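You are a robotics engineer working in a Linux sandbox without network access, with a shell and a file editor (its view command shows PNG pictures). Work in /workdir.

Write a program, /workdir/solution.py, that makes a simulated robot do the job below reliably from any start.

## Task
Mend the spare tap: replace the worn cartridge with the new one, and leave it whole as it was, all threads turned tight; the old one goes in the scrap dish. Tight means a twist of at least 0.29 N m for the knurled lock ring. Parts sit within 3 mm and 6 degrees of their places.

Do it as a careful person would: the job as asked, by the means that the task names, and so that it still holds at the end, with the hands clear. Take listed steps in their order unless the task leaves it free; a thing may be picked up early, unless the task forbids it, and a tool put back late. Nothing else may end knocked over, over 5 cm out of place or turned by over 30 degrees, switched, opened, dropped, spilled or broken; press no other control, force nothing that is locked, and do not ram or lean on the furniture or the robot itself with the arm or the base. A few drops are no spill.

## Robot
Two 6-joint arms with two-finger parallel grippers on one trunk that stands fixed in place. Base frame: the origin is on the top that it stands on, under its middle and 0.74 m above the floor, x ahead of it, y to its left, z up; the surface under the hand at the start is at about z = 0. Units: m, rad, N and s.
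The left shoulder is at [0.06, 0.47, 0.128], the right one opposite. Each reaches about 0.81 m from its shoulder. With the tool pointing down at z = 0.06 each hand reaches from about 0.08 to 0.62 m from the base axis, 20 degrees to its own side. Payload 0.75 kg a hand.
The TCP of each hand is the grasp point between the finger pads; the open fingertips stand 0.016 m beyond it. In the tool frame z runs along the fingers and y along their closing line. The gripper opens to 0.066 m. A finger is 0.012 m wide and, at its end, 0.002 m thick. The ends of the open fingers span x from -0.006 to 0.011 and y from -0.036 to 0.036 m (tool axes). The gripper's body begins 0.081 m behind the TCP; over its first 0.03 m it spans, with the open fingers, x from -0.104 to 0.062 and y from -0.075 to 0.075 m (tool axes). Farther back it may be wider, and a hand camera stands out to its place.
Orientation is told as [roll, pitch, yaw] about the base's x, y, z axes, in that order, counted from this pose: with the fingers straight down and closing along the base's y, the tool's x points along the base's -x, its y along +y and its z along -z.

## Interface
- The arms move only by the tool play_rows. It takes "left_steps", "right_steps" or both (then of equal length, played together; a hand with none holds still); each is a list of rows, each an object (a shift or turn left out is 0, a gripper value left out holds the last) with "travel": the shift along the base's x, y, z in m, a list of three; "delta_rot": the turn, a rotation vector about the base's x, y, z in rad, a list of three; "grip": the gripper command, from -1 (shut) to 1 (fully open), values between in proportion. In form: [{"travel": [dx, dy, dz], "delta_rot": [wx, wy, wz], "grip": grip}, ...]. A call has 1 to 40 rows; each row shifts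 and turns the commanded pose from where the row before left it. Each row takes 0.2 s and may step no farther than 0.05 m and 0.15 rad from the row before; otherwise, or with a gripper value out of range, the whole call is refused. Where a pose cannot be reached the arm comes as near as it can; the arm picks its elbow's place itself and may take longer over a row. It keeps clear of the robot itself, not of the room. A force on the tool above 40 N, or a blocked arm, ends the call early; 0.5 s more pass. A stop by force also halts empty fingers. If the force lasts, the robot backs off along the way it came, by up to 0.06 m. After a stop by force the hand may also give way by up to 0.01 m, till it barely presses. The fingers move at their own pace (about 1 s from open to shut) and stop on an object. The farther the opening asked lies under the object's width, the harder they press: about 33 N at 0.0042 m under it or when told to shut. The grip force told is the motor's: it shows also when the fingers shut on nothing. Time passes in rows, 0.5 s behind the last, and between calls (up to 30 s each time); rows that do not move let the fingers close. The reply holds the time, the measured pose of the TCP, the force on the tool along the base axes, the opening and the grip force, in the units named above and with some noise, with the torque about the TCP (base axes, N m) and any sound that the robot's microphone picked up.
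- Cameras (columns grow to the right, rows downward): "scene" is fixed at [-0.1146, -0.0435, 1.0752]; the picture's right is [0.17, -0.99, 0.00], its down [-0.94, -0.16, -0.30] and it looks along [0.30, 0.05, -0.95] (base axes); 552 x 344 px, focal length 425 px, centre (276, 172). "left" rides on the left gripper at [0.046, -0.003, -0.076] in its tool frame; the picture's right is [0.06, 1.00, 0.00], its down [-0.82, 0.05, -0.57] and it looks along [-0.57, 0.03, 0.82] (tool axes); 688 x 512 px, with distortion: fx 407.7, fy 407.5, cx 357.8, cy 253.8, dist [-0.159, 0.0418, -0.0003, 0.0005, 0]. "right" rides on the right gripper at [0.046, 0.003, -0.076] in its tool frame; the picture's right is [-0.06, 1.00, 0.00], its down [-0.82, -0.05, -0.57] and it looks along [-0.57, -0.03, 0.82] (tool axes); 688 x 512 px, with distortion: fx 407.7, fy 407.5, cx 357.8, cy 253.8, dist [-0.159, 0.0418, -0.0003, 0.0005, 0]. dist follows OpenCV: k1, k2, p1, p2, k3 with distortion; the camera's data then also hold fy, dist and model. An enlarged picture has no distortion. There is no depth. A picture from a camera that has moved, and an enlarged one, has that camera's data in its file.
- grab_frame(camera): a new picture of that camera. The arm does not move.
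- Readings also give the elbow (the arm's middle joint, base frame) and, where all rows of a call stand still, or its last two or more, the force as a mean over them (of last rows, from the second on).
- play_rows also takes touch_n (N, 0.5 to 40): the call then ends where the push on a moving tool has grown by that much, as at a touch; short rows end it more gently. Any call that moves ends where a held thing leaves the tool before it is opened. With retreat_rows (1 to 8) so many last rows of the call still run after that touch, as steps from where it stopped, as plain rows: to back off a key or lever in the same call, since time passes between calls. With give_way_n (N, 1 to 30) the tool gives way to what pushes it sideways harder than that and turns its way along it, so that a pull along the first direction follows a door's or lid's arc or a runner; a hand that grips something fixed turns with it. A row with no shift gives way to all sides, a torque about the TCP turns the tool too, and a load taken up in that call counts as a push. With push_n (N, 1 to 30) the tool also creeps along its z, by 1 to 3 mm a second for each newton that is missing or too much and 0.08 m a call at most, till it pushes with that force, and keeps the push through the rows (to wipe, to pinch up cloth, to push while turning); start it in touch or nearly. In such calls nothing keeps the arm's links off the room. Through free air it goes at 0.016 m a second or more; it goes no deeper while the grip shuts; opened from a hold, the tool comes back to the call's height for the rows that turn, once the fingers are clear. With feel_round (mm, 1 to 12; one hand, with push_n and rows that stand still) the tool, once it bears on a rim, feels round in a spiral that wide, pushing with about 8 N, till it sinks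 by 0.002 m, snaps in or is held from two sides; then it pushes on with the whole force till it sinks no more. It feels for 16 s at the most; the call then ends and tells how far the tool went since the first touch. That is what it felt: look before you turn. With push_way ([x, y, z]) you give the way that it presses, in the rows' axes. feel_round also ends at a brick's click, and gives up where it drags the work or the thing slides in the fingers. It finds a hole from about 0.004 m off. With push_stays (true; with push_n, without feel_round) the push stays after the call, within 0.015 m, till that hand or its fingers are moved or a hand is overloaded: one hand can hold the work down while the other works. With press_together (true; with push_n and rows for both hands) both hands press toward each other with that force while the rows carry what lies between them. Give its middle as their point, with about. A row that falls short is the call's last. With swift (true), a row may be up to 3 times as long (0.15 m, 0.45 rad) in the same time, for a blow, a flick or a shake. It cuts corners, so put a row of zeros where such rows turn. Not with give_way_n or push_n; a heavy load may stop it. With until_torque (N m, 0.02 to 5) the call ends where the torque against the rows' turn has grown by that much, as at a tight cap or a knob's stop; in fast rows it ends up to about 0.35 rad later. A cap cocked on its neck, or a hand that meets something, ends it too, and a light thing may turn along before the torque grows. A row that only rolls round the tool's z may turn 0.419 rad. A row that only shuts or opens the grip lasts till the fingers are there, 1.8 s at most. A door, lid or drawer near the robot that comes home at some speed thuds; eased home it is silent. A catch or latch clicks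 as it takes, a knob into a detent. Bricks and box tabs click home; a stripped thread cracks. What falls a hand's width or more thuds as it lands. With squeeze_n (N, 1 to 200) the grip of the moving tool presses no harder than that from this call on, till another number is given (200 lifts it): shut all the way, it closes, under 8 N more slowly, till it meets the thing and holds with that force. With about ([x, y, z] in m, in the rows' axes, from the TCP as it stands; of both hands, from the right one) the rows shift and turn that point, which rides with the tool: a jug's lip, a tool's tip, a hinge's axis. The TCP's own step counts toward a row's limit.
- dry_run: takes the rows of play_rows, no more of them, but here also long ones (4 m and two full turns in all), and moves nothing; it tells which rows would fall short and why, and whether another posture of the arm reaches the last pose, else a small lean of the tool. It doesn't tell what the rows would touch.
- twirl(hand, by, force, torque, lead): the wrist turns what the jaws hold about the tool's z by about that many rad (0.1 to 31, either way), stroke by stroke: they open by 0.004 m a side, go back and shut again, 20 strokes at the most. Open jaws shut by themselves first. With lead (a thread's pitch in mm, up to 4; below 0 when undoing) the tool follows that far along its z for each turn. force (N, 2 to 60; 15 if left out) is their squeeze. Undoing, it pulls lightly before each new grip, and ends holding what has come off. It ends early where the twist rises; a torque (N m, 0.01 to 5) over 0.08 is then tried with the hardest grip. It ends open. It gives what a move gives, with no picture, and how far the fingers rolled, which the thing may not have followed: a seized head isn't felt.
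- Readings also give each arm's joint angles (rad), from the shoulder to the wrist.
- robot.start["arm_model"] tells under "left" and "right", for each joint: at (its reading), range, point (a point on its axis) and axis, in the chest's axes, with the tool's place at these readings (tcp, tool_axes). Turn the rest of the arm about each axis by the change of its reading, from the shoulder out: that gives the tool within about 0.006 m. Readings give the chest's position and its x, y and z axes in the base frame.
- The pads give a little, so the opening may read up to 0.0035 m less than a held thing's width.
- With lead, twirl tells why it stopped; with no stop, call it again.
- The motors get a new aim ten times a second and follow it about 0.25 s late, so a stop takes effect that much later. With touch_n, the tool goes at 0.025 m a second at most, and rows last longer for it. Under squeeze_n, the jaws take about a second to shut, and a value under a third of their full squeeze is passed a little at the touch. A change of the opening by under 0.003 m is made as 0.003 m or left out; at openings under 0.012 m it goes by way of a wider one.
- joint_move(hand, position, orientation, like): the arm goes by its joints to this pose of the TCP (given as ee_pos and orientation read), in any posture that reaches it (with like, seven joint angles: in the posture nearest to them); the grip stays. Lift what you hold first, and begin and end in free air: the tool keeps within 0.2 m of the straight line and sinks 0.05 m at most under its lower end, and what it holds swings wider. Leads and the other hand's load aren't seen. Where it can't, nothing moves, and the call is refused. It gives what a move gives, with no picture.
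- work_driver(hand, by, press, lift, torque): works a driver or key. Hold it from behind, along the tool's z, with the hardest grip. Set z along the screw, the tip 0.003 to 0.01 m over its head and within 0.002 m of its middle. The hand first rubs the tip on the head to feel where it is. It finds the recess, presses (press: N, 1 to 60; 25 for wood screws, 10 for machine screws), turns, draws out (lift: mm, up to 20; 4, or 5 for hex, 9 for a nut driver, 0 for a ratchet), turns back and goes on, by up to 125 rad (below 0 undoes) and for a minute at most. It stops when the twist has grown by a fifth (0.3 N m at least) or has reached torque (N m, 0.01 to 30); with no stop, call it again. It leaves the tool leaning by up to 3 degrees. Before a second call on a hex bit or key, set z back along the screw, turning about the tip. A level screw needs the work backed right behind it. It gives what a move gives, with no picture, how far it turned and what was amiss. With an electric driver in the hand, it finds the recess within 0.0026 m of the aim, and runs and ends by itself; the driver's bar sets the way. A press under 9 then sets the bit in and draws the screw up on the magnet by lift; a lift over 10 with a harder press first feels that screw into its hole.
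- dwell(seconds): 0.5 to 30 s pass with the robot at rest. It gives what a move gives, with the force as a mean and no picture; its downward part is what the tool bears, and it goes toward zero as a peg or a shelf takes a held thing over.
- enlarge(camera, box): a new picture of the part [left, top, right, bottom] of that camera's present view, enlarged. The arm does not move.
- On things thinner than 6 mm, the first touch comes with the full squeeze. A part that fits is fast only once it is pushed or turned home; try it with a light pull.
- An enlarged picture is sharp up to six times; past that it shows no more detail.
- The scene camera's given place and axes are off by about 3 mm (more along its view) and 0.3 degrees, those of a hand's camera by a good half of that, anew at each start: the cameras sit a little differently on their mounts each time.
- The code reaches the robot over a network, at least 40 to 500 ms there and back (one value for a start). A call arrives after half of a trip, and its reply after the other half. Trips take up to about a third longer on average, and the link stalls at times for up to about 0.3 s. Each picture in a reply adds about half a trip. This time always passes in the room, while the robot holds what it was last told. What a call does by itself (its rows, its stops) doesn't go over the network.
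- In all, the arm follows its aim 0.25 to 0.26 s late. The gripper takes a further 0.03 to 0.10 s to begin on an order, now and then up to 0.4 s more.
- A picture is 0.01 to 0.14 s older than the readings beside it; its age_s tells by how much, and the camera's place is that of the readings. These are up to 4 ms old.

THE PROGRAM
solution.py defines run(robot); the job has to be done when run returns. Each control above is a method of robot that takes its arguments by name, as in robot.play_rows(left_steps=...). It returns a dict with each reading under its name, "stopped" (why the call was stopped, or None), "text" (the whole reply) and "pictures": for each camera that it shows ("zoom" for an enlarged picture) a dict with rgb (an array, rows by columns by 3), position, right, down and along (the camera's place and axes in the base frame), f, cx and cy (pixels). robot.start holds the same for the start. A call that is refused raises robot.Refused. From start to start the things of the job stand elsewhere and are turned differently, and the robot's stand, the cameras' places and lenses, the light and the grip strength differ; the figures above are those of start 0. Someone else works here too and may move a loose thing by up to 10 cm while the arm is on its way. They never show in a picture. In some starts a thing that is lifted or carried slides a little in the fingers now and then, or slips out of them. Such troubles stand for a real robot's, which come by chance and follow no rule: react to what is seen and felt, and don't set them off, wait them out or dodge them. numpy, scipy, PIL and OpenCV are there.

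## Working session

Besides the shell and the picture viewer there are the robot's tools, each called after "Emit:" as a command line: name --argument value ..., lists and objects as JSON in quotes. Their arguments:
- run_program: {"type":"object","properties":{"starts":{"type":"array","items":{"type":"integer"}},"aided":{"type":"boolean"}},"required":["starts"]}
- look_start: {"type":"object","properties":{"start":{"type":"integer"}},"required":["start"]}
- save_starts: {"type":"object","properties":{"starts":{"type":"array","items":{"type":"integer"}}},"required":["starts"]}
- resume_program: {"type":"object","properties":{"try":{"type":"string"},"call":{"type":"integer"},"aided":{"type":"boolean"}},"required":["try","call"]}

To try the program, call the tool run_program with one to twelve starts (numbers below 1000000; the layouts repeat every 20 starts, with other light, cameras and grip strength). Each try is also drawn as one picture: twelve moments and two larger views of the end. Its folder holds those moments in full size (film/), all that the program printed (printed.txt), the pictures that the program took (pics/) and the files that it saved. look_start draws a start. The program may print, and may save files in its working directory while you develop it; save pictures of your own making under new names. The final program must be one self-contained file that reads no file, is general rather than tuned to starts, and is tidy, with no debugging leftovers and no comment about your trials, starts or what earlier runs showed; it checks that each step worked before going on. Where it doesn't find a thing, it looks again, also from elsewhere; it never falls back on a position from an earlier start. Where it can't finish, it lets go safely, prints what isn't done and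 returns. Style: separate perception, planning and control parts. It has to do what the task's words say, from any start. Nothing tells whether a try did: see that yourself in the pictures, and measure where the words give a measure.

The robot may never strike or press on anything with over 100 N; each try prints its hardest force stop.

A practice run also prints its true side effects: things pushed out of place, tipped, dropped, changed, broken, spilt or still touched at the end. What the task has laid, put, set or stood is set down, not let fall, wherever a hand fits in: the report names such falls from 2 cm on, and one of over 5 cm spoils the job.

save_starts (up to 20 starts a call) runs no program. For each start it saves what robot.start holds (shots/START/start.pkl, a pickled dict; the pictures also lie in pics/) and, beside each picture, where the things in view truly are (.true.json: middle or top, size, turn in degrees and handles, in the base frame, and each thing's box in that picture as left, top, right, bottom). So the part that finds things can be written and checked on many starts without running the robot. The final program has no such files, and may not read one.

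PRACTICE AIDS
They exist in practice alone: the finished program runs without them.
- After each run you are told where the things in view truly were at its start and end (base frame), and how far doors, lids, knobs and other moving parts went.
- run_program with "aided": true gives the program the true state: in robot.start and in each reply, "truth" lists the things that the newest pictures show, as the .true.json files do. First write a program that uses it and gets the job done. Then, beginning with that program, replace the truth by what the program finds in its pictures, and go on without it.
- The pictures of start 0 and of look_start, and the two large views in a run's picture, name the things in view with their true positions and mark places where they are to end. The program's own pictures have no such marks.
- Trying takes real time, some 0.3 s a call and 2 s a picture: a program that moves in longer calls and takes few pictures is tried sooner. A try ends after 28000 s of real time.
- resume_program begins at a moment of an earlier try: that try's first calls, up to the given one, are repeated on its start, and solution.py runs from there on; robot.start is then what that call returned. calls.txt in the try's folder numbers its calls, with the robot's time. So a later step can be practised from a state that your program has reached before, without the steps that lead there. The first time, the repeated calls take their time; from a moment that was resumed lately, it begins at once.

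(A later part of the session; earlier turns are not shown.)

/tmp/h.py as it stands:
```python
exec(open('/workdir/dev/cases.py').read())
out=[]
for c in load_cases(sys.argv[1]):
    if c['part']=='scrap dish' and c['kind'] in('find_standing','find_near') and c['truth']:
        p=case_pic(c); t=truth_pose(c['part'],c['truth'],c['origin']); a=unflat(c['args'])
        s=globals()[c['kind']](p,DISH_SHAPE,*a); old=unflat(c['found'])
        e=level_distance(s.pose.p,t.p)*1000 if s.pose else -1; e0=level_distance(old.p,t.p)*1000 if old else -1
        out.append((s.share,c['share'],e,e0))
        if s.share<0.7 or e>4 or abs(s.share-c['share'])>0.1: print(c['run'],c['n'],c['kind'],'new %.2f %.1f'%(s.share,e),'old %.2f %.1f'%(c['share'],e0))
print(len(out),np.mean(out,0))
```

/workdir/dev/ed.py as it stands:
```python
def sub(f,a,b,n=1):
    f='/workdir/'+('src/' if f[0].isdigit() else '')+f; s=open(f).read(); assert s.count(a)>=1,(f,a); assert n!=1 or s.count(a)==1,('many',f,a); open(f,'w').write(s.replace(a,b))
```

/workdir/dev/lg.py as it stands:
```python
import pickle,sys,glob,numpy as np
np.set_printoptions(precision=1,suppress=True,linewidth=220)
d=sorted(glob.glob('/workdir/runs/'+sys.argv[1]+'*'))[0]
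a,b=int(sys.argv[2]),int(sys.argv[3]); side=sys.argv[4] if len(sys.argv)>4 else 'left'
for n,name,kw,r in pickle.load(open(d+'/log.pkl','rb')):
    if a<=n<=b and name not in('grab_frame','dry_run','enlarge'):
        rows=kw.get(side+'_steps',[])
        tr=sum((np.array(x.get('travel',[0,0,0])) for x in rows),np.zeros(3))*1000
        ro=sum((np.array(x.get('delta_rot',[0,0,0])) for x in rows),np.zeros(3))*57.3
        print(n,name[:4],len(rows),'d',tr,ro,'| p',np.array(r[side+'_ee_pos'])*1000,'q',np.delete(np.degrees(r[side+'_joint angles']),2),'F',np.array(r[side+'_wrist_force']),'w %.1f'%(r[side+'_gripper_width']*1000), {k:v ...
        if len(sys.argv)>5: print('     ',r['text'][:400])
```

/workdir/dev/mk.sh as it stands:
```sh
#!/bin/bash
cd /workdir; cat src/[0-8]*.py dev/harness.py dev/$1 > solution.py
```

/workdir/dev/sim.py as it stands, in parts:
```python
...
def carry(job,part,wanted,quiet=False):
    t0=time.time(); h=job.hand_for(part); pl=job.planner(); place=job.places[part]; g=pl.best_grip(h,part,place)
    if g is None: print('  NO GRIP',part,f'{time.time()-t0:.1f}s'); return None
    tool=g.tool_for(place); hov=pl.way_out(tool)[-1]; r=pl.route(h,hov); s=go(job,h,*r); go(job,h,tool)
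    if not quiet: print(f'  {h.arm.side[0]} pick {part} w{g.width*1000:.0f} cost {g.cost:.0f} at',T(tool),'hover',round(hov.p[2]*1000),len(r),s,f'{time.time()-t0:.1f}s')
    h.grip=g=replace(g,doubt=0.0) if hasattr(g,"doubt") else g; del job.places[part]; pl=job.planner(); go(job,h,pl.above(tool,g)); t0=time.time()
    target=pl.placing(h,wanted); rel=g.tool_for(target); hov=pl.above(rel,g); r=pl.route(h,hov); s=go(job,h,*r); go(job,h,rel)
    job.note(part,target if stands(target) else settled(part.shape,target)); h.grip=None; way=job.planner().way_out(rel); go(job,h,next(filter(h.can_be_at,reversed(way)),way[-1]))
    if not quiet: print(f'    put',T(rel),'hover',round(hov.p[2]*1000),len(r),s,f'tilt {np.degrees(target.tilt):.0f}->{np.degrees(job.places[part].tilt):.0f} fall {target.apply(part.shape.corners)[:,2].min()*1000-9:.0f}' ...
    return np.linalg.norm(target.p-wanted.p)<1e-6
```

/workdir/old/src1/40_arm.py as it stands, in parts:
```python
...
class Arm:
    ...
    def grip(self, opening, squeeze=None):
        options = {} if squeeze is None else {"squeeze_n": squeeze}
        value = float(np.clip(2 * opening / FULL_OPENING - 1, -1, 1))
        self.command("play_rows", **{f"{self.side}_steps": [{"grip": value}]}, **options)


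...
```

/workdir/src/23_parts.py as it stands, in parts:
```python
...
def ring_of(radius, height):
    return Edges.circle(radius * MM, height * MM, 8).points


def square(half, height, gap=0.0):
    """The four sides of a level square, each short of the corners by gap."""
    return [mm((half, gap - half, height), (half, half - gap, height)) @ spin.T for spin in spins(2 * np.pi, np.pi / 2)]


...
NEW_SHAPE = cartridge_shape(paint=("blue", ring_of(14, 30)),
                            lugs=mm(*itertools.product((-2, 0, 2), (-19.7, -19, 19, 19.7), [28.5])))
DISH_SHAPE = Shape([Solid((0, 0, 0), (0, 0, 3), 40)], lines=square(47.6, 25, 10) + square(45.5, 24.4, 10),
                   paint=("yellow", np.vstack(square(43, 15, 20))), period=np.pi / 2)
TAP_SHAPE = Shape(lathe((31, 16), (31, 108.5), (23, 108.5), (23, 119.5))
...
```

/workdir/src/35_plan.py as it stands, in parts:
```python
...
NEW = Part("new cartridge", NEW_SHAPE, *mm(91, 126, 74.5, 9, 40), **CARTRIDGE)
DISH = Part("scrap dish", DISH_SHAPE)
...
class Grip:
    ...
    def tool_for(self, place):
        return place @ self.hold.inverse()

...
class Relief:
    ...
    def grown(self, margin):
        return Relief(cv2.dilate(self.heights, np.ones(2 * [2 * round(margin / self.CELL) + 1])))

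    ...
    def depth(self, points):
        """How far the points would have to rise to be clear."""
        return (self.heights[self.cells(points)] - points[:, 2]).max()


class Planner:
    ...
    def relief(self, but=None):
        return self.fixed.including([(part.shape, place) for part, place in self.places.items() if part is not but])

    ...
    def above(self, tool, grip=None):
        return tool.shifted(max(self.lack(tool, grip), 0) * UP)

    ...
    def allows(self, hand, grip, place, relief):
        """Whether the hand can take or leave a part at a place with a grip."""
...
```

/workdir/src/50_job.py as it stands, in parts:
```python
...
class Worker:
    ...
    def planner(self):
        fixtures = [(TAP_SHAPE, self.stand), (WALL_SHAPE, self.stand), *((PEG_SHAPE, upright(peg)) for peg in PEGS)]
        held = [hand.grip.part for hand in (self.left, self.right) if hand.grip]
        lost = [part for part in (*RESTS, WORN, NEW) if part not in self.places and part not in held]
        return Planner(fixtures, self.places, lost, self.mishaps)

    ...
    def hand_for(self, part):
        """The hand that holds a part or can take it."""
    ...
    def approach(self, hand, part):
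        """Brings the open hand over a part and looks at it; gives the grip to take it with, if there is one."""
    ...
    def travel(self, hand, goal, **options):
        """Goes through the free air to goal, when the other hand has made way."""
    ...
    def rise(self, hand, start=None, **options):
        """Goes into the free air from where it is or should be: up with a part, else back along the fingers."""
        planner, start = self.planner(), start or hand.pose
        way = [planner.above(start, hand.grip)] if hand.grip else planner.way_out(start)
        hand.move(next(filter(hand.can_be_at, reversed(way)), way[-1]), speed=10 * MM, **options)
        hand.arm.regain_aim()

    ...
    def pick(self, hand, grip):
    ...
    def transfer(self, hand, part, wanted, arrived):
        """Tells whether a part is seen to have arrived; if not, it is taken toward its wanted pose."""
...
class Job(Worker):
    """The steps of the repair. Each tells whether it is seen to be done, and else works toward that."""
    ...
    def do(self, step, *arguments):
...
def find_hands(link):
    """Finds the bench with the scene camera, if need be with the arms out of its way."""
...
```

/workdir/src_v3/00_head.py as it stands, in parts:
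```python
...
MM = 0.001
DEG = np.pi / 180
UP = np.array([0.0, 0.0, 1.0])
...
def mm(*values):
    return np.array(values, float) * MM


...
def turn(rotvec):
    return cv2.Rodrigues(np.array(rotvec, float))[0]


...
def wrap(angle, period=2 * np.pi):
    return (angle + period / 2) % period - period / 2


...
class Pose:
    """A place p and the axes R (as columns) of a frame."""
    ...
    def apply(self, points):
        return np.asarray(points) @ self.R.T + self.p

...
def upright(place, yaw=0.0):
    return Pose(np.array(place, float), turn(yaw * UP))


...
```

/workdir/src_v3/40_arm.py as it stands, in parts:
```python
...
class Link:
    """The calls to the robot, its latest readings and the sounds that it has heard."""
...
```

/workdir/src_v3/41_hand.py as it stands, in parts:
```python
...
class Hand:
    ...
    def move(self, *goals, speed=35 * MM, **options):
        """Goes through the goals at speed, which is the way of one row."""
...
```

```bash
cd /workdir && python3 - <<'E'
exec(open('dev/ed.py').read())
sub('23_parts.py','paint=("yellow", np.vstack(square(43, 15, 20))), period','paint=("yellow", np.vstack([ring_of(30, 4), *square(43, 15, 20)])), period')
E
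sed -i 's/if s.share<0.7 or e>4 or abs(s.share-c\[.share.\])>0.1: print(c\[.run.\],c\[.n.\],c\[.kind.\],/if (s.merit(0.8)>0.3 and e>6) or (c["n"]<=4 and s.share<0.7) or s.share<c["share"]-0.1: print(c["run"],c["n"],c["kind"],"merit %.2f"%s.merit(0.8),/' /tmp/h.py
export OMP_NUM_THREADS=1; (python3 /tmp/h.py '04[02]' > /tmp/a.txt &) ; python3 /tmp/h.py '04[34]'; sleep 5; cat /tmp/a.txt
```

```text
044_start511 181 find_standing merit 0.08 new 0.09 82.9 old 0.19 46.4
044_start511 245 find_standing merit 0.12 new 0.16 46.9 old 0.28 68.4
044_start514 4 find_standing merit 0.69 new 0.70 0.4 old 0.70 0.4
223 [0.78 0.77 5.61 6.05]
042_start202 4 find_standing merit 0.51 new 0.58 0.9 old 0.58 0.9
115 [0.88 0.87 2.34 2.41]
```

```bash
cd /workdir && cat dev/drop.py; for r in 039_start1 039_start40 043_start11; do grep -n "held thing left" runs/$r/notes.txt | cut -c1-100; grep "^== [89] " runs/$r/notes.txt; done
```

```text
def main(robot):
    link=Link(robot); job=Job(link,*find_hands(link)); rng=np.random.default_rng(int(abs(robot.start['pictures']['scene']['rgb'].astype(int)).sum()))
    job.do(job.get_ready,job.left); views=[]
    def shots(h):
        for pose in lookouts(h)+[tool_pose(mm(-20,h.sign*150,215),-h.facing)]:
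            if h.reaches(pose):
                job.travel(h,pose,opening=FULL_OPENING); pic=job.look(h)
                views.append(dict(n=SPY.n,cam=(pic.pose.p,pic.pose.R),mount=LAST['mount'],truth={k:SPY.truth[k] for k in SPY.fresh},origin=TRUE0,stand=flat(job.stand)))
                pickle.dump(views,open('views.pkl','wb'))
    def drop(h,part,rest):
        for _ in range(3):
            grasp=job.approach(h,part); job.pick(h,part,grasp)
            release=release_of(h,part,job.carried[h][1],rest); hover=release.shifted((free_level(rest.p,job.places)-rest.p[2])*UP)
            k=rng.integers(0,9); old=h.arm.play
            def play(rows,**o):
                rows=[dict(r) for r in rows[:k+3]]; rows[k]['grip']=min(1,(part.width+0.02)/0.033-1); old(rows,**o)
            h.arm.play=play
            with contextlib.suppress(Setback): h.move(*route(h,hover,job.hang(h),job.places),free=False)
            del h.arm.play; del job.carried[h]; h.arm.adrift=True; h.arm.regain_aim()
            job.travel(h,tool_pose(h.pose.raised_to(0.225).p,h.facing),opening=FULL_OPENING)
            job.travel(h,tool_pose(mm(0,h.sign*20,225),h.facing)); pic=job.look(h)
            link.picture('scene'); t=SPY.truth[TN[part.name]]; c=(np.array(t['centre'])-TRUE0)*1000
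            print('DROP',part,k,c,t['yaw'],t['tilt'],np.array(t['foot_top_z'])*1000,'fresh' if t['name'] in SPY.fresh else 'STALE')
            views.append(dict(n=SPY.n-1,cam=(pic.pose.p,pic.pose.R),mount=LAST['mount'],truth={k:SPY.truth[k] for k in SPY.fresh},origin=TRUE0,stand=flat(job.stand)))
            if not(np.linalg.norm(c[:2])<45 and c[2]>110 and t['name'] in SPY.fresh): return
            if not job.spot(part,pic): raise Failure('on the tap but not seen')
    try:
        for part in RESTS: drop(job.left,part,upright(RESTS[part]))
        job.stand_by(job.left); job.get_ready(job.right,NEW,DISH)
        drop(job.right,WORN,upright(mm(-55,-275,13)))
    except (Failure,Setback) as e: print('DROP failed',e)
    for h in (job.left,job.right): job.carried.pop(h,None); job.stand_by(h)
    shots(job.right); job.stand_by(job.right); shots(job.left)
16:  ! 19 stopped in row 7 (left hand): the held thing left the tool; the commanded pose is now the 
149:  ! 156 stopped in row 12 (right hand): the held thing left the tool; the commanded pose is now 
== 8 fit the new cartridge (call 150, t 394)
130:  ! 129 stopped in row 15 (right hand): the held thing left the tool; the commanded pose is now 
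== 8 fit the new cartridge (call 123, t 284)
== 9 put back the thrust ring (call 187, t 468)
107:  ! 138 stopped in row 9 (right hand): the held thing left the tool; the commanded pose is now t
== 8 fit the new cartridge (call 132, t 314)
== 9 put back the thrust ring (call 199, t 521)
```

```bash
cd /workdir && cat > dev/topple.py <<'E'
def main(robot):
    link=Link(robot); job=Job(link,*find_hands(link)); rng=np.random.default_rng(int(abs(robot.start['pictures']['scene']['rgb'].astype(int)).sum()))
    h=job.right; job.do(job.get_ready,h,NEW,DISH); home=job.places[NEW]
    def step(): return job.transfer(job.hand_for(NEW),NEW,lambda:home,stands)
    for k in range(2):
        print('== topple',k,f'(call {SPY.n})')
        def take():
            job.pick(h,job.approach(h,NEW)); return True
        job.do(take)
        a=rng.uniform(2.0,4.8) if k==0 else rng.uniform(0,7); d=np.array([np.cos(a),np.sin(a),0])
        place=Pose(mm(40,-185,20),turn(np.cross(UP,d)*24*DEG)@turn(rng.uniform(0,3)*UP))
        place=min((place@upright((0,0,0),i*np.pi) for i in range(2)),key=lambda p:abs(wrap(h.grip.tool_for(p).yaw-h.facing)))
        tool=h.grip.tool_for(place)
        with contextlib.suppress(Setback):
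            job.travel(h,job.planner().above(tool,h.grip)); h.move(tool,speed=8*MM)
        h.grip=None; job.rise(h,opening=50*MM)
        print('== recover',k,f'(call {SPY.n})'); print('DROP dir',np.degrees(a))
        job.do(step); t=SPY.truth['new cartridge']; print('DROP end tilt',t['tilt'],'call',SPY.n)
    print(f'== DONE (call {SPY.n}, t {SPY.t:.0f})')
E
sh dev/mk.sh topple.py
```

```text
(no output)
```

Emit:
run_program --starts '[511,501,506,500,514,503]' --aided true

```text
start 511: the program ran to its end; ended at 98 s after 39 calls; force stops 0; side effects: none; picture: runs/045_start511/film.png
truly, at the start (base frame, m): new cartridge middle [0.218, -0.205, 0.047], turned -60.0 degrees; cover dome middle [0.173, -0.02, 0.129], turned -90.0 degrees; tap handle middle [0.14, -0.02, 0.168], turned -90.0 degrees; scrap dish inside top [0.118, -0.295, 0.013], turned -90.0 degrees; scrap dish middle [0.118, -0.295, 0.022], turned -90.0 degrees; tap leaflet middle [0.391, -0.049, 0.133], turned -85.0 degrees; trap leaflet middle [0.617, 0.412, 0.133], turned -90.0 degrees; yellow t-shirt middle [0.319, -0.557, 0.037], its own corners (two of the hem, then the upper outer ends) [[0.323, -0.636, 0.006], [0.315, -0.564, 0.006], [0.417, -0.508, 0.006], [0.242, -0.612, 0.006]], the middle of its top edge [0.342, -0.473, 0.01], 21% lying open; washing basket middle [0.328, -0.56, 0.04], turned 0.0 degrees; tap stand middle [0.181, -0.047, 0.065], turned -90.0 degrees
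truly, at the end (base frame, m): new cartridge middle [0.214, -0.209, 0.047], turned -17.0 degrees; cover dome middle [0.173, -0.02, 0.129], turned -90.0 degrees; tap handle middle [0.14, -0.02, 0.168], turned -90.0 degrees; scrap dish inside top [0.118, -0.295, 0.013], turned -90.0 degrees; tap leaflet middle [0.391, -0.049, 0.133], turned -85.0 degrees; tap stand middle [0.181, -0.047, 0.065], turned -90.0 degrees; tap parts board middle [0.158, -0.02, 0.01], turned -90.0 degrees; scrap dish middle [0.118, -0.295, 0.022], turned -90.0 degrees; filter leaflet middle [0.617, -0.02, 0.133], turned -90.0 degrees

start 501: the program ran to its end; ended at 115 s after 36 calls; force stops 0; side effects: none; picture: runs/045_start501/film.png
truly, at the start (base frame, m): new cartridge middle [0.268, -0.155, 0.047], turned -60.0 degrees; cover dome middle [0.223, 0.03, 0.129], turned -90.0 degrees; tap handle middle [0.19, 0.03, 0.168], turned -90.0 degrees; scrap dish inside top [0.255, -0.251, 0.013], turned 4.0 degrees; tap stand middle [0.231, 0.003, 0.065], turned -90.0 degrees; tap leaflet middle [0.439, -0.063, 0.133], turned -91.0 degrees; scrap dish middle [0.255, -0.251, 0.022], turned 4.0 degrees; tap parts board middle [0.208, 0.03, 0.01], turned -90.0 degrees; yellow t-shirt middle [0.369, -0.507, 0.037], its own corners (two of the hem, then the upper outer ends) [[0.373, -0.586, 0.006], [0.365, -0.514, 0.006], [0.467, -0.458, 0.006], [0.292, -0.562, 0.006]], the middle of its top edge [0.392, -0.423, 0.01], 21% lying open; washing basket middle [0.378, -0.51, 0.04], turned 0.0 degrees; filter leaflet middle [0.667, 0.03, 0.133], turned -90.0 degrees
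truly, at the end (base frame, m): new cartridge middle [0.265, -0.152, 0.047], turned -171.0 degrees; cover dome middle [0.223, 0.03, 0.129], turned -90.0 degrees; tap handle middle [0.19, 0.03, 0.168], turned -90.0 degrees; scrap dish inside top [0.255, -0.251, 0.013], turned 4.0 degrees; scrap dish middle [0.255, -0.251, 0.022], turned 4.0 degrees; tap leaflet middle [0.439, -0.063, 0.133], turned -91.0 degrees; tap stand middle [0.231, 0.003, 0.065], turned -90.0 degrees; tap parts board middle [0.208, 0.03, 0.01], turned -90.0 degrees; yellow t-shirt middle [0.369, -0.507, 0.037], its own corners (two of the hem, then the upper outer ends) [[0.373, -0.586, 0.006], [0.365, -0.514, 0.006], [0.467, -0.458, 0.006], [0.292, -0.562, 0.006]], the middle of its top edge [0.392, -0.423, 0.01], 21% lying open; washing basket middle [0.378, -0.51, 0.04], turned 0.0 degrees; filter leaflet middle [0.667, 0.03, 0.133], turned -90.0 degrees

start 506: the program ran to its end; ended at 97 s after 38 calls; force stops 0; side effects: none; picture: runs/045_start506/film.png
truly, at the start (base frame, m): new cartridge middle [0.268, -0.155, 0.047], turned -60.0 degrees; cover dome middle [0.223, 0.03, 0.129], turned -90.0 degrees; tap handle middle [0.19, 0.03, 0.168], turned -90.0 degrees; scrap dish inside top [0.238, -0.248, 0.013], turned -8.0 degrees; scrap dish middle [0.238, -0.248, 0.022], turned -8.0 degrees; yellow t-shirt middle [0.369, -0.507, 0.037], its own corners (two of the hem, then the upper outer ends) [[0.373, -0.586, 0.006], [0.365, -0.514, 0.006], [0.467, -0.458, 0.006], [0.292, -0.562, 0.006]], the middle of its top edge [0.392, -0.423, 0.01], 21% lying open; washing basket middle [0.378, -0.51, 0.04], turned 0.0 degrees; tap stand middle [0.231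, 0.003, 0.065], turned -90.0 degrees; tap leaflet middle [0.437, 0.048, 0.133], turned -94.0 degrees; trap leaflet middle [0.667, 0.462, 0.133], turned -90.0 degrees; tap parts board middle [0.208, 0.03, 0.01], turned -90.0 degrees
truly, at the end (base frame, m): new cartridge middle [0.263, -0.154, 0.047], turned -79.0 degrees; cover dome middle [0.223, 0.03, 0.129], turned -90.0 degrees; tap handle middle [0.19, 0.03, 0.168], turned -90.0 degrees; scrap dish inside top [0.238, -0.248, 0.013], turned -8.0 degrees; scrap dish middle [0.238, -0.248, 0.022], turned -8.0 degrees; tap stand middle [0.231, 0.003, 0.065], turned -90.0 degrees; tap parts board middle [0.208, 0.03, 0.01], turned -90.0 degrees; tap leaflet middle [0.437, 0.048, 0.133], turned -94.0 degrees; yellow t-shirt middle [0.369, -0.507, 0.037], its own corners (two of the hem, then the upper outer ends) [[0.373, -0.586, 0.006], [0.365, -0.514, 0.006], [0.467, -0.458, 0.006], [0.292, -0.562, 0.006]], the middle of its top edge [0.392, -0.423, 0.01], 21% lying open; washing basket middle [0.378, -0.51, 0.04], turned 0.0 degrees; filter leaflet middle [0.667, 0.03, 0.133], turned -90.0 degrees

start 500: the program ran to its end; ended at 100 s after 36 calls; force stops 0; side effects: none; picture: runs/045_start500/film.png
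truly, at the start (base frame, m): new cartridge middle [0.268, -0.155, 0.047], turned -60.0 degrees; cover dome middle [0.223, 0.03, 0.129], turned -90.0 degrees; tap handle middle [0.19, 0.03, 0.168], turned -90.0 degrees; scrap dish inside top [0.168, -0.245, 0.013], turned -90.0 degrees; tap stand middle [0.231, 0.003, 0.065], turned -90.0 degrees; tap leaflet middle [0.444, 0.047, 0.133], turned -87.0 degrees; tap parts board middle [0.208, 0.03, 0.01], turned -90.0 degrees; scrap dish middle [0.168, -0.245, 0.022], turned -90.0 degrees; yellow t-shirt middle [0.369, -0.507, 0.037], its own corners (two of the hem, then the upper outer ends) [[0.373, -0.586, 0.006], [0.365, -0.514, 0.006], [0.467, -0.458, 0.006], [0.292, -0.562, 0.006]], the middle of its top edge [0.392, -0.423, 0.01], 21% lying open; washing basket middle [0.378, -0.51, 0.04], turned 0.0 degrees; filter leaflet middle [0.667, 0.03, 0.133], turned -90.0 degrees
truly, at the end (base frame, m): new cartridge middle [0.265, -0.156, 0.047], turned -105.0 degrees; cover dome middle [0.223, 0.03, 0.129], turned -90.0 degrees; tap handle middle [0.19, 0.03, 0.168], turned -90.0 degrees; scrap dish inside top [0.168, -0.245, 0.013], turned -90.0 degrees; scrap dish middle [0.168, -0.245, 0.022], turned -90.0 degrees; tap stand middle [0.231, 0.003, 0.065], turned -90.0 degrees; tap parts board middle [0.208, 0.03, 0.01], turned -90.0 degrees; tap leaflet middle [0.444, 0.047, 0.133], turned -87.0 degrees; yellow t-shirt middle [0.369, -0.507, 0.037], its own corners (two of the hem, then the upper outer ends) [[0.373, -0.586, 0.006], [0.365, -0.514, 0.006], [0.467, -0.458, 0.006], [0.292, -0.562, 0.006]], the middle of its top edge [0.392, -0.423, 0.01], 21% lying open; washing basket middle [0.378, -0.51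, 0.04], turned 0.0 degrees; filter leaflet middle [0.667, 0.03, 0.133], turned -90.0 degrees

start 514: the program ran to its end; ended at 107 s after 37 calls; force stops 0; side effects: none; picture: runs/045_start514/film.png
truly, at the start (base frame, m): new cartridge middle [0.218, -0.205, 0.047], turned -60.0 degrees; cover dome middle [0.173, -0.02, 0.129], turned -90.0 degrees; tap handle middle [0.14, -0.02, 0.168], turned -90.0 degrees; scrap dish inside top [0.118, -0.295, 0.013], turned -90.0 degrees; scrap dish middle [0.118, -0.295, 0.022], turned -90.0 degrees; yellow t-shirt middle [0.319, -0.557, 0.037], its own corners (two of the hem, then the upper outer ends) [[0.323, -0.636, 0.006], [0.315, -0.564, 0.006], [0.417, -0.508, 0.006], [0.242, -0.612, 0.006]], the middle of its top edge [0.342, -0.473, 0.01], 21% lying open; trap leaflet middle [0.617, 0.412, 0.133], turned -90.0 degrees; washing basket middle [0.328, -0.56, 0.04], turned 0.0 degrees; tap stand middle [0.181, -0.047, 0.065], turned -90.0 degrees
truly, at the end (base frame, m): new cartridge middle [0.212, -0.207, 0.047], turned -11.0 degrees; cover dome middle [0.174, -0.019, 0.129], turned -89.0 degrees; tap handle middle [0.141, -0.02, 0.168], turned -89.0 degrees; scrap dish inside top [0.118, -0.295, 0.013], turned -90.0 degrees; scrap dish middle [0.118, -0.295, 0.022], turned -90.0 degrees; tap stand middle [0.182, -0.046, 0.065], turned -89.0 degrees; tap parts board middle [0.158, -0.02, 0.01], turned -90.0 degrees; tap leaflet middle [0.39, 0.066, 0.133], turned -88.0 degrees; yellow t-shirt middle [0.319, -0.557, 0.037], its own corners (two of the hem, then the upper outer ends) [[0.323, -0.636, 0.006], [0.315, -0.564, 0.006], [0.417, -0.508, 0.006], [0.242, -0.612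, 0.006]], the middle of its top edge [0.342, -0.473, 0.01], 21% lying open; washing basket middle [0.328, -0.56, 0.04], turned 0.0 degrees; filter leaflet middle [0.617, -0.02, 0.133], turned -90.0 degrees; trap leaflet middle [0.617, 0.412, 0.133], turned -90.0 degrees

start 503: the program ran to its end; ended at 94 s after 35 calls; force stops 0; side effects: none; picture: runs/045_start503/film.png
truly, at the start (base frame, m): new cartridge middle [0.268, -0.155, 0.047], turned -60.0 degrees; cover dome middle [0.223, 0.03, 0.129], turned -90.0 degrees; tap handle middle [0.19, 0.03, 0.168], turned -90.0 degrees; scrap dish inside top [0.168, -0.245, 0.013], turned -90.0 degrees; tap stand middle [0.231, 0.003, 0.065], turned -90.0 degrees; tap leaflet middle [0.439, 0.115, 0.133], turned -93.0 degrees; tap parts board middle [0.208, 0.03, 0.01], turned -90.0 degrees; scrap dish middle [0.168, -0.245, 0.022], turned -90.0 degrees; yellow t-shirt middle [0.369, -0.507, 0.037], its own corners (two of the hem, then the upper outer ends) [[0.373, -0.586, 0.006], [0.365, -0.514, 0.006], [0.467, -0.458, 0.006], [0.292, -0.562, 0.006]], the middle of its top edge [0.392, -0.423, 0.01], 21% lying open; washing basket middle [0.378, -0.51, 0.04], turned 0.0 degrees; filter leaflet middle [0.667, 0.03, 0.133], turned -90.0 degrees
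truly, at the end (base frame, m): new cartridge middle [0.264, -0.156, 0.047], turned -125.0 degrees; cover dome middle [0.223, 0.03, 0.129], turned -90.0 degrees; tap handle middle [0.19, 0.03, 0.168], turned -90.0 degrees; scrap dish inside top [0.168, -0.245, 0.013], turned -90.0 degrees; scrap dish middle [0.168, -0.245, 0.022], turned -90.0 degrees; tap stand middle [0.231, 0.003, 0.065], turned -90.0 degrees; tap parts board middle [0.208, 0.03, 0.01], turned -90.0 degrees; tap leaflet middle [0.439, 0.115, 0.133], turned -93.0 degrees; yellow t-shirt middle [0.369, -0.507, 0.037], its own corners (two of the hem, then the upper outer ends) [[0.373, -0.586, 0.006], [0.365, -0.514, 0.006], [0.467, -0.458, 0.006], [0.292, -0.562, 0.006]], the middle of its top edge [0.392, -0.423, 0.01], 21% lying open; washing basket middle [0.378, -0.51, 0.04], turned 0.0 degrees; filter leaflet middle [0.667, 0.03, 0.133], turned -90.0 degrees
```

```bash
cd /workdir && grep -h "DROP\|MOVED\|Trying" runs/045_start514/notes.txt runs/045_start511/notes.txt; python3 - <<'E'
s=open('/workdir/dev/topple.py').read()
a=s.index("        a=rng.uniform(2.0"); b=s.index("        with contextlib")
s=s[:a]+'''        pl=job.planner()
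        for _ in range(200):
            a=rng.uniform(2.0,4.8) if k==0 else rng.uniform(0,7); d=np.array([np.cos(a),np.sin(a),0])
            place=Pose(mm(rng.uniform(25,50),rng.uniform(-200,-170),27),turn(np.cross(UP,d)*50*DEG)@turn(rng.uniform(0,7)*UP))
            tool=h.grip.tool_for(place)
            if pl.allows(h,replace(h.grip,opening=50*MM),place,pl.relief().grown(8*MM)) and pl.relief().depth(place.apply(NEW_SHAPE.points))<0: break
'''+s[b:]
open('/workdir/dev/topple.py','w').write(s)
E
sh dev/mk.sh topple.py
```

```text
DROP dir 274.64595557135175
DROP end tilt 0 call 21
  MOVED 29 tap stand [1. 1. 0.] 1.0
DROP dir 67.63193825612703
DROP end tilt 0 call 37
DROP dir 262.43213050281145
DROP end tilt 0 call 20
DROP dir 393.4087065839991
Trying again: the right arm cannot reach a pose.
Trying again: the right arm cannot reach a pose.
Trying again: the right arm cannot reach a pose.
Trying again: the right arm cannot reach a pose.
Trying again: the right arm cannot reach a pose.
Trying again: the right arm cannot reach a pose.
Trying again: the right arm cannot reach a pose.
Trying again: the right arm cannot reach a pose.
Trying again: the right arm cannot reach a pose.
Trying again: the right arm cannot reach a pose.
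Trying again: the right arm cannot reach a pose.
Trying again: the right arm cannot reach a pose.
    job.do(step); t=SPY.truth['new cartridge']; print('DROP end tilt',t['tilt'],'call',SPY.n)
```

Emit:
run_program --starts '[511,501,506,500]' --aided true

```text
start 511: the program ran to its end; ended at 43 s after 16 calls; force stops 0; side effects: none; picture: runs/046_start511/film.png
truly, at the start (base frame, m): new cartridge middle [0.218, -0.205, 0.047], turned -60.0 degrees; cover dome middle [0.173, -0.02, 0.129], turned -90.0 degrees; tap handle middle [0.14, -0.02, 0.168], turned -90.0 degrees; scrap dish inside top [0.118, -0.295, 0.013], turned -90.0 degrees; scrap dish middle [0.118, -0.295, 0.022], turned -90.0 degrees; tap leaflet middle [0.391, -0.049, 0.133], turned -85.0 degrees; trap leaflet middle [0.617, 0.412, 0.133], turned -90.0 degrees; yellow t-shirt middle [0.319, -0.557, 0.037], its own corners (two of the hem, then the upper outer ends) [[0.323, -0.636, 0.006], [0.315, -0.564, 0.006], [0.417, -0.508, 0.006], [0.242, -0.612, 0.006]], the middle of its top edge [0.342, -0.473, 0.01], 21% lying open; washing basket middle [0.328, -0.56, 0.04], turned 0.0 degrees; tap stand middle [0.181, -0.047, 0.065], turned -90.0 degrees
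truly, at the end (base frame, m): new cartridge middle [0.213, -0.254, 0.027], turned -35.0 degrees; cover dome middle [0.173, -0.02, 0.129], turned -90.0 degrees; tap handle middle [0.14, -0.02, 0.168], turned -90.0 degrees; scrap dish inside top [0.118, -0.295, 0.013], turned -90.0 degrees; scrap dish middle [0.118, -0.295, 0.022], turned -90.0 degrees; tap stand middle [0.181, -0.047, 0.065], turned -90.0 degrees; tap parts board middle [0.158, -0.02, 0.01], turned -90.0 degrees; tap leaflet middle [0.391, -0.049, 0.133], turned -85.0 degrees; yellow t-shirt middle [0.319, -0.557, 0.037], its own corners (two of the hem, then the upper outer ends) [[0.323, -0.636, 0.006], [0.315, -0.564, 0.006], [0.417, -0.508, 0.006], [0.242, -0.612, 0.006]], the middle of its top edge [0.342, -0.473, 0.01], 21% lying open; washing basket middle [0.328, -0.56, 0.04], turned 0.0 degrees

start 501: the program ran to its end; ended at 203 s after 40 calls; force stops 0; side effects: none; picture: runs/046_start501/film.png
truly, at the start (base frame, m): new cartridge middle [0.268, -0.155, 0.047], turned -60.0 degrees; cover dome middle [0.223, 0.03, 0.129], turned -90.0 degrees; tap handle middle [0.19, 0.03, 0.168], turned -90.0 degrees; scrap dish inside top [0.255, -0.251, 0.013], turned 4.0 degrees; tap stand middle [0.231, 0.003, 0.065], turned -90.0 degrees; tap leaflet middle [0.439, -0.063, 0.133], turned -91.0 degrees; scrap dish middle [0.255, -0.251, 0.022], turned 4.0 degrees; tap parts board middle [0.208, 0.03, 0.01], turned -90.0 degrees; yellow t-shirt middle [0.369, -0.507, 0.037], its own corners (two of the hem, then the upper outer ends) [[0.373, -0.586, 0.006], [0.365, -0.514, 0.006], [0.467, -0.458, 0.006], [0.292, -0.562, 0.006]], the middle of its top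 edge [0.392, -0.423, 0.01], 21% lying open; washing basket middle [0.378, -0.51, 0.04], turned 0.0 degrees; filter leaflet middle [0.667, 0.03, 0.133], turned -90.0 degrees
truly, at the end (base frame, m): new cartridge middle [0.254, -0.197, 0.042], turned -43.0 degrees; cover dome middle [0.223, 0.03, 0.129], turned -90.0 degrees; tap handle middle [0.19, 0.03, 0.168], turned -90.0 degrees; scrap dish inside top [0.255, -0.251, 0.013], turned 4.0 degrees; scrap dish middle [0.255, -0.251, 0.022], turned 4.0 degrees; yellow t-shirt middle [0.369, -0.507, 0.037], its own corners (two of the hem, then the upper outer ends) [[0.373, -0.586, 0.006], [0.365, -0.514, 0.006], [0.467, -0.458, 0.006], [0.292, -0.562, 0.006]], the middle of its top edge [0.392, -0.423, 0.01], 21% lying open; washing basket middle [0.378, -0.51, 0.04], turned 0.0 degrees; tap leaflet middle [0.439, -0.063, 0.133], turned -91.0 degrees; trap leaflet middle [0.667, 0.462, 0.133], turned -90.0 degrees; tap stand middle [0.231, 0.003, 0.065], turned -90.0 degrees; tap parts board middle [0.208, 0.03, 0.01], turned -90.0 degrees

start 506: the program ran to its end; ended at 242 s after 82 calls; force stops 0; side effects: none; picture: runs/046_start506/film.png
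truly, at the start (base frame, m): new cartridge middle [0.268, -0.155, 0.047], turned -60.0 degrees; cover dome middle [0.223, 0.03, 0.129], turned -90.0 degrees; tap handle middle [0.19, 0.03, 0.168], turned -90.0 degrees; scrap dish inside top [0.238, -0.248, 0.013], turned -8.0 degrees; scrap dish middle [0.238, -0.248, 0.022], turned -8.0 degrees; yellow t-shirt middle [0.369, -0.507, 0.037], its own corners (two of the hem, then the upper outer ends) [[0.373, -0.586, 0.006], [0.365, -0.514, 0.006], [0.467, -0.458, 0.006], [0.292, -0.562, 0.006]], the middle of its top edge [0.392, -0.423, 0.01], 21% lying open; washing basket middle [0.378, -0.51, 0.04], turned 0.0 degrees; tap stand middle [0.231, 0.003, 0.065], turned -90.0 degrees; tap leaflet middle [0.437, 0.048, 0.133], turned -94.0 degrees; trap leaflet middle [0.667, 0.462, 0.133], turned -90.0 degrees; tap parts board middle [0.208, 0.03, 0.01], turned -90.0 degrees
truly, at the end (base frame, m): new cartridge middle [0.252, -0.144, 0.047], turned 141.0 degrees; cover dome middle [0.223, 0.03, 0.129], turned -90.0 degrees; tap handle middle [0.19, 0.03, 0.168], turned -90.0 degrees; scrap dish inside top [0.239, -0.249, 0.013], turned -9.0 degrees; scrap dish middle [0.239, -0.249, 0.022], turned -9.0 degrees; tap stand middle [0.231, 0.003, 0.065], turned -90.0 degrees; tap parts board middle [0.208, 0.03, 0.01], turned -90.0 degrees; tap leaflet middle [0.437, 0.048, 0.133], turned -94.0 degrees; yellow t-shirt middle [0.369, -0.507, 0.037], its own corners (two of the hem, then the upper outer ends) [[0.373, -0.586, 0.006], [0.365, -0.514, 0.006], [0.467, -0.458, 0.006], [0.292, -0.562, 0.006]], the middle of its top edge [0.392, -0.423, 0.01], 21% lying open; washing basket middle [0.378, -0.51,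 0.04], turned 0.0 degrees; filter leaflet middle [0.667, 0.03, 0.133], turned -90.0 degrees

start 500: the program ran to its end; ended at 310 s after 104 calls; force stops 0; side effects: none; picture: runs/046_start500/film.png
truly, at the start (base frame, m): new cartridge middle [0.268, -0.155, 0.047], turned -60.0 degrees; cover dome middle [0.223, 0.03, 0.129], turned -90.0 degrees; tap handle middle [0.19, 0.03, 0.168], turned -90.0 degrees; scrap dish inside top [0.168, -0.245, 0.013], turned -90.0 degrees; tap stand middle [0.231, 0.003, 0.065], turned -90.0 degrees; tap leaflet middle [0.444, 0.047, 0.133], turned -87.0 degrees; tap parts board middle [0.208, 0.03, 0.01], turned -90.0 degrees; scrap dish middle [0.168, -0.245, 0.022], turned -90.0 degrees; yellow t-shirt middle [0.369, -0.507, 0.037], its own corners (two of the hem, then the upper outer ends) [[0.373, -0.586, 0.006], [0.365, -0.514, 0.006], [0.467, -0.458, 0.006], [0.292, -0.562, 0.006]], the middle of its top edge [0.392, -0.423, 0.01], 21% lying open; washing basket middle [0.378, -0.51, 0.04], turned 0.0 degrees; filter leaflet middle [0.667, 0.03, 0.133], turned -90.0 degrees
truly, at the end (base frame, m): new cartridge middle [0.28, -0.169, 0.047], turned 49.0 degrees; cover dome middle [0.223, 0.03, 0.129], turned -90.0 degrees; tap handle middle [0.19, 0.03, 0.168], turned -90.0 degrees; scrap dish inside top [0.167, -0.25, 0.013], turned -80.0 degrees; scrap dish middle [0.167, -0.25, 0.022], turned -80.0 degrees; tap stand middle [0.23, 0.003, 0.065], turned -90.0 degrees; tap parts board middle [0.208, 0.03, 0.01], turned -90.0 degrees; tap leaflet middle [0.444, 0.047, 0.133], turned -87.0 degrees; yellow t-shirt middle [0.369, -0.507, 0.037], its own corners (two of the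 hem, then the upper outer ends) [[0.373, -0.586, 0.006], [0.365, -0.514, 0.006], [0.467, -0.458, 0.006], [0.292, -0.562, 0.006]], the middle of its top edge [0.392, -0.423, 0.01], 21% lying open; washing basket middle [0.378, -0.51, 0.04], turned 0.0 degrees; filter leaflet middle [0.667, 0.03, 0.133], turned -90.0 degrees
```

```bash
cd /workdir && python3 dev/sm.py 046 | grep -v "truetilt 90" | uniq -c | cut -c5-170; grep -B3 -A8 "recover 1" runs/045_start511/notes.txt | cut -c1-150; python3 dev/lg.py 046_start511 12 16 right | cut -c1-200;  python3 dev/lg.py 045_start511 35 39 right | cut -c1-200
```

```text
  1 ##### 046_start500
  1 == recover 0 (call 15)
  1 DROP dir 225.05772266230272
  1   ODDpick 22 r new cartridge w36 cost 50 [  30 -228   33] yaw -101 pitch -41 roll -5
  1   MOVED 23 scrap dish [11. 14. 33.] 7.0
  1   MOVED 24 scrap dish [0. 0. 0.] 1.0
  1 Trying again: the fingers do not get round the part.
  1   MOVED 25 scrap dish [ -6. -17. -33.] -2.0
  1   ODDpick 27 r new cartridge w36 cost 50 [  30 -228   33] yaw -101 pitch -41 roll -5
  1   MOVED 29 scrap dish [12. 14. 34.] 8.0
  1   MOVED 30 scrap dish [1. 1. 2.] -1.0
  1 Trying again: the fingers do not get round the part.
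  1   MOVED 31 scrap dish [-14. -17. -36.] -4.0
  1   look 33 r at [  12 -283   70] NOFIT 24 0.69 inn [0. 0. 0.] st [ 0.4  1.6 -0.1]
  1   ODDpick 33 r new cartridge w19 cost 71 [  24 -258   33] yaw -101 pitch -31 roll -5
  1   MOVED 37 scrap dish [0. 1. 0.] 1.0
  1   MOVED 38 scrap dish [-3. -1.  1.] 0.0
  1   ODDplacing 41 [  48 -179   61] yaw 30 pitch 60 roll -0 tilt 0 0.4s
  1   look 43 r at [  46 -182  102] NOFIT 24 0.69 inn [0. 0. 0.] st [ 0.4  1.6 -0.1]
  1   ODDplacing 43 [  48 -179   61] yaw 30 pitch 60 roll -0 tilt 0 0.3s
  1 DROP end tilt 0 call 53
  1 == recover 1 (call 61)
  1 DROP dir 245.6892360702115
  1   ODDpick 67 r new cartridge w19 cost 225 [  44 -245   34] yaw 82 pitch 1 roll 7
  1   ODDplacing 72 [  55 -185   37] yaw 90 pitch 0 roll -0 tilt 90 0.4s
  1   look 74 r at [  54 -186   84] NOFIT 19 0.86 inn [0. 0. 0.] st [ 0.4  1.5 -0.1]
  1     held new cartridge 0.46 55 [  54.1 -138.4   75.2] err [ 0.1 37.6 36.7] 2.1 truetilt 88 slide [-0.  -0.3 -1.1 -0.1  0.2  0. ]
  1   ODDplacing 74 [  55 -185   37] yaw 90 pitch 0 roll -0 tilt 90 0.4s
  1   ODDpick 89 r new cartridge w36 cost 50 [  54 -161   33] yaw -90 pitch -41 roll -20
  1   ODDplacing 93 [  49 -203   31] yaw 30 pitch 50 roll -0 tilt 0 0.4s
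  1   look 95 r at [  46 -205   76] NOFIT 60 1.00 inn [0. 0. 0.] st [ 0.2  1.2 -0. ]
  1     held new cartridge 0.72 78 [  52.2 -201.1   55.2] err [0.2 0.9 0.7] 55.2 truetilt 2 slide [-0.6  0.  -0.2 -0.1 -0.5 -0.1]
  1   ODDplacing 95 [  49 -203   30] yaw 30 pitch 50 roll -0 tilt 1 0.3s
  1 DROP end tilt 0 call 104
  1 == DONE (call 104, t 309)
  1 
  1 ##### 046_start501
  1 == recover 0 (call 15)
  1 DROP dir 257.3000891109165
  1     fallen new cartridge 0.39 100 [  33.  -224.6   25. ] err [ 2.   2.4 20.5] 42.3 truetilt 60 1s
  1     fallen new cartridge 0.34 189 [  30.6 -187.2   30. ] err [-0.4 39.8 25.5] 45.1 truetilt 60 2s
  1     fallen new cartridge 0.37 284 [  33.  -223.7   28.9] err [ 2.   3.3 24.4] 39.5 truetilt 60 4s
  1     fallen new cartridge 0.37 384 [  32.8 -225.    30.8] err [ 1.8  2.  26.3] 40.1 truetilt 60 6s
  1     fallen new cartridge 0.34 446 [  32.9 -225.3   31.4] err [ 1.9  1.7 26.9] 38.6 truetilt 60 9s
  1     fallen new cartridge 0.33 451 [  32.9 -225.3   31.4] err [ 1.9  1.7 26.9] 38.6 truetilt 60 10s
  1     fallen new cartridge 0.36 445 [  32.9 -225.2   31.3] err [ 1.9  1.8 26.8] 38.7 truetilt 60 11s
  1     fallen new cartridge 0.34 462 [  32.9 -225.3   31.4] err [ 1.9  1.7 26.9] 38.4 truetilt 60 13s
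  1     fallen new cartridge 0.35 480 [  32.7 -225.5   32. ] err [ 1.7  1.5 27.5] 39.0 truetilt 60 14s
  1     fallen new cartridge 0.35 487 [  32.7 -225.5   31.9] err [ 1.7  1.5 27.4] 39.0 truetilt 60 15s
  1     fallen new cartridge 0.35 487 [  32.7 -225.5   31.9] err [ 1.7  1.5 27.4] 39.0 truetilt 60 17s
  1     fallen new cartridge 0.34 481 [  32.4 -226.6   33.5] err [ 1.4  0.4 29. ] 38.6 truetilt 60 18s
  1 Traceback (most recent call last):
  1 run>main>do>step>hand_for>search><run_path>.Failure: the new cartridge is not to be found
  2 
  1 ##### 046_start506
  1 == recover 0 (call 15)
  1 DROP dir 225.3227351449378
  1   ODDpick 23 r new cartridge w9 cost 225 [ -55 -205   34] yaw 29 pitch 2 roll 12
  1   ODDplacing 27 [   4 -189   36] yaw 30 pitch -0 roll -0 tilt 90 0.4s
  1   look 29 r at [   4 -188   86] NOFIT 18 0.86 inn [0. 0. 0.] st [ 0.5  1.3 -0.1]
  1     held new cartridge 0.53 17 [  60.1 -155.3   74.6] err [32.1 18.7 36.1] 0.3 truetilt 88 slide [-0.1  0.1  1.  -0.   2.8 -0.1]
  1   ODDplacing 29 [   4 -189   37] yaw 30 pitch -0 roll -0 tilt 88 0.4s
  1   ODDpick 39 r new cartridge w36 cost 50 [  42 -168   34] yaw -150 pitch -41 roll 1
  1   ODDplacing 42 [  28 -183   30] yaw 90 pitch 50 roll 0 tilt 0 0.3s
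  1   look 44 r at [  27 -182   78] NOFIT 31 0.91 inn [0. 0. 0.] st [ 0.   1.2 -0.1]
  1   ODDplacing 44 [  28 -183   31] yaw 90 pitch 50 roll -0 tilt 0 0.3s
  1 DROP end tilt 0 call 51
  1 == recover 1 (call 58)
  1 DROP dir 219.9475232114943
  1   ODDpick 64 r new cartridge w19 cost 61 [ -43 -200   34] yaw -137 pitch -31 roll 2
  1   MOVED 68 scrap dish [1. 0. 0.] -1.0
  1   ODDplacing 71 [  28 -184   61] yaw 90 pitch 60 roll -0 tilt 0 0.3s
  1   look 73 r at [  29 -183  110] NOFIT 35 1.00 inn [0. 0. 0.] st [ 0.4  0.6 -0.1]
  1     held new cartridge 0.47 69 [  28.9 -175.8   58. ] err [0.9 0.2 1.5] 39.4 slide [ 0.8 -0.1 -0.7 -0.   0.6  1.3]
  1   ODDplacing 73 [  28 -184   61] yaw 90 pitch 60 roll -0 tilt 0 0.3s
  1     lower False calls 75-77 miss [ 1.4  0.8  3.   0.6 -0.  -0.3] F [-0. -2.  0.]
  1 DROP end tilt 0 call 82
  1 == DONE (call 82, t 242)
  1 
  1 ##### 046_start511
  1 == topple 0 (call 6)
  1   SHORT 16 right hand out of reach, approached as far as the arm can row 4 (row 4: the arm would meet the robot's body; short by 0.007 m and 0.0 rad)
  1 Traceback (most recent call last):
  1 run>main>rise>move><run_path>.Setback: the right hand was stopped on its way
  2 
  look 21 r at [  40 -186  111] 83 0.99 inn [ 0.1 -0.  -0.1] st [ 0.   0.6 -0. ]
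    near new cartridge 0.83 100 [  39.9 -186.2   10.1] err [-0.1 -0.2  0.6] -0.5
  pick 21 r new cartridge w9 cost 0 [  40 -186   85] yaw 111 pitch -0 roll -0
== recover 1 (call 27)
DROP dir 393.4087065839991
Trying again: the right arm cannot reach a pose.
Trying again: the right arm cannot reach a pose.
Trying again: the right arm cannot reach a pose.
Trying again: the right arm cannot reach a pose.
Trying again: the right arm cannot reach a pose.
Trying again: the right arm cannot reach a pose.
Trying again: the right arm cannot reach a pose.
12 play 2 d [ 0.4 -0.3 -0.4] [ 0.   0.1 -0. ] | p [ 214.5 -206.5   82.8] q [ 56.9  -2.7 122.3   4.7  60.7 -67.2] F [-0.4 -2.5  0.2] w 9.0 {}
13 play 11 d [-1.9  0.4 50. ] [0.1 0.1 0.7] | p [ 213.5 -205.5  131.8] q [ 57.1  -6.7 116.5   4.5  70.6 -66.8] F [ 3.2  2.5 -0.9] w 9.0 {}
14 play 29 d [-23.1 -41.2 -21.5] [  5.7 -47.3  93.8] | p [ 190.8 -246.4  112.5] q [  70.3  -39.5  159.6  -46.3   19.3 -108. ] F [-0.7  5.9  0.4] w 9.0 {}
15 play 11 d [  3.1  -0.9 -41. ] [ 0.7 -0.9 -0.9] | p [ 192.5 -247.7   73.4] q [  71.   -30.1  165.6 -100.5   15.6  -51.2] F [-1.5 -1.3 -2.2] w 9.0 {}
16 play 17 d [-50.4 -50.9  54.3] [0.7 5.  6.1] | p [ 191.4 -248.7   74.4] q [ 71.2 -30.8 165.6 -97.3  15.6 -54.3] F [4.4 8.5 0.8] w 50.1 {}
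35 play 4 d [-0.1 -0.   0.1] [ 0.  0. -0.] | p [ 292.7 -152.1  243.4] q [  48.3   23.3   58.3   12.6  121.2 -100.5] F [-4.5 -5.5 -5.6] w 65.7 {}
36 play 4 d [-0.1 -0.1  0.3] [-0.  0.  0.] | p [ 292.9 -152.2  243.8] q [  48.3   23.3   58.3   12.6  121.2 -100.5] F [-4.1 -3.8 -4.2] w 65.7 {}
37 play 4 d [ 0.1 -0.1  0.3] [ 0. -0. -0.] | p [ 292.9 -152.2  244.1] q [  48.3   23.3   58.2   12.6  121.2 -100.5] F [-1.8 -3.2 -4.1] w 65.7 {}
38 play 4 d [0.1 0.1 0.4] [ 0.1 -0.  -0. ] | p [ 293.  -152.2  244.3] q [  48.3   23.3   58.2   12.6  121.2 -100.5] F [-2.1 -2.5 -4. ] w 65.7 {}
39 play 4 d [ 0.  -0.   0.1] [ 0. -0. -0.] | p [ 293.1 -152.1  244.5] q [  48.3   23.3   58.1   12.6  121.3 -100.5] F [-1.7 -1.9 -3. ] w 65.7 {}
```

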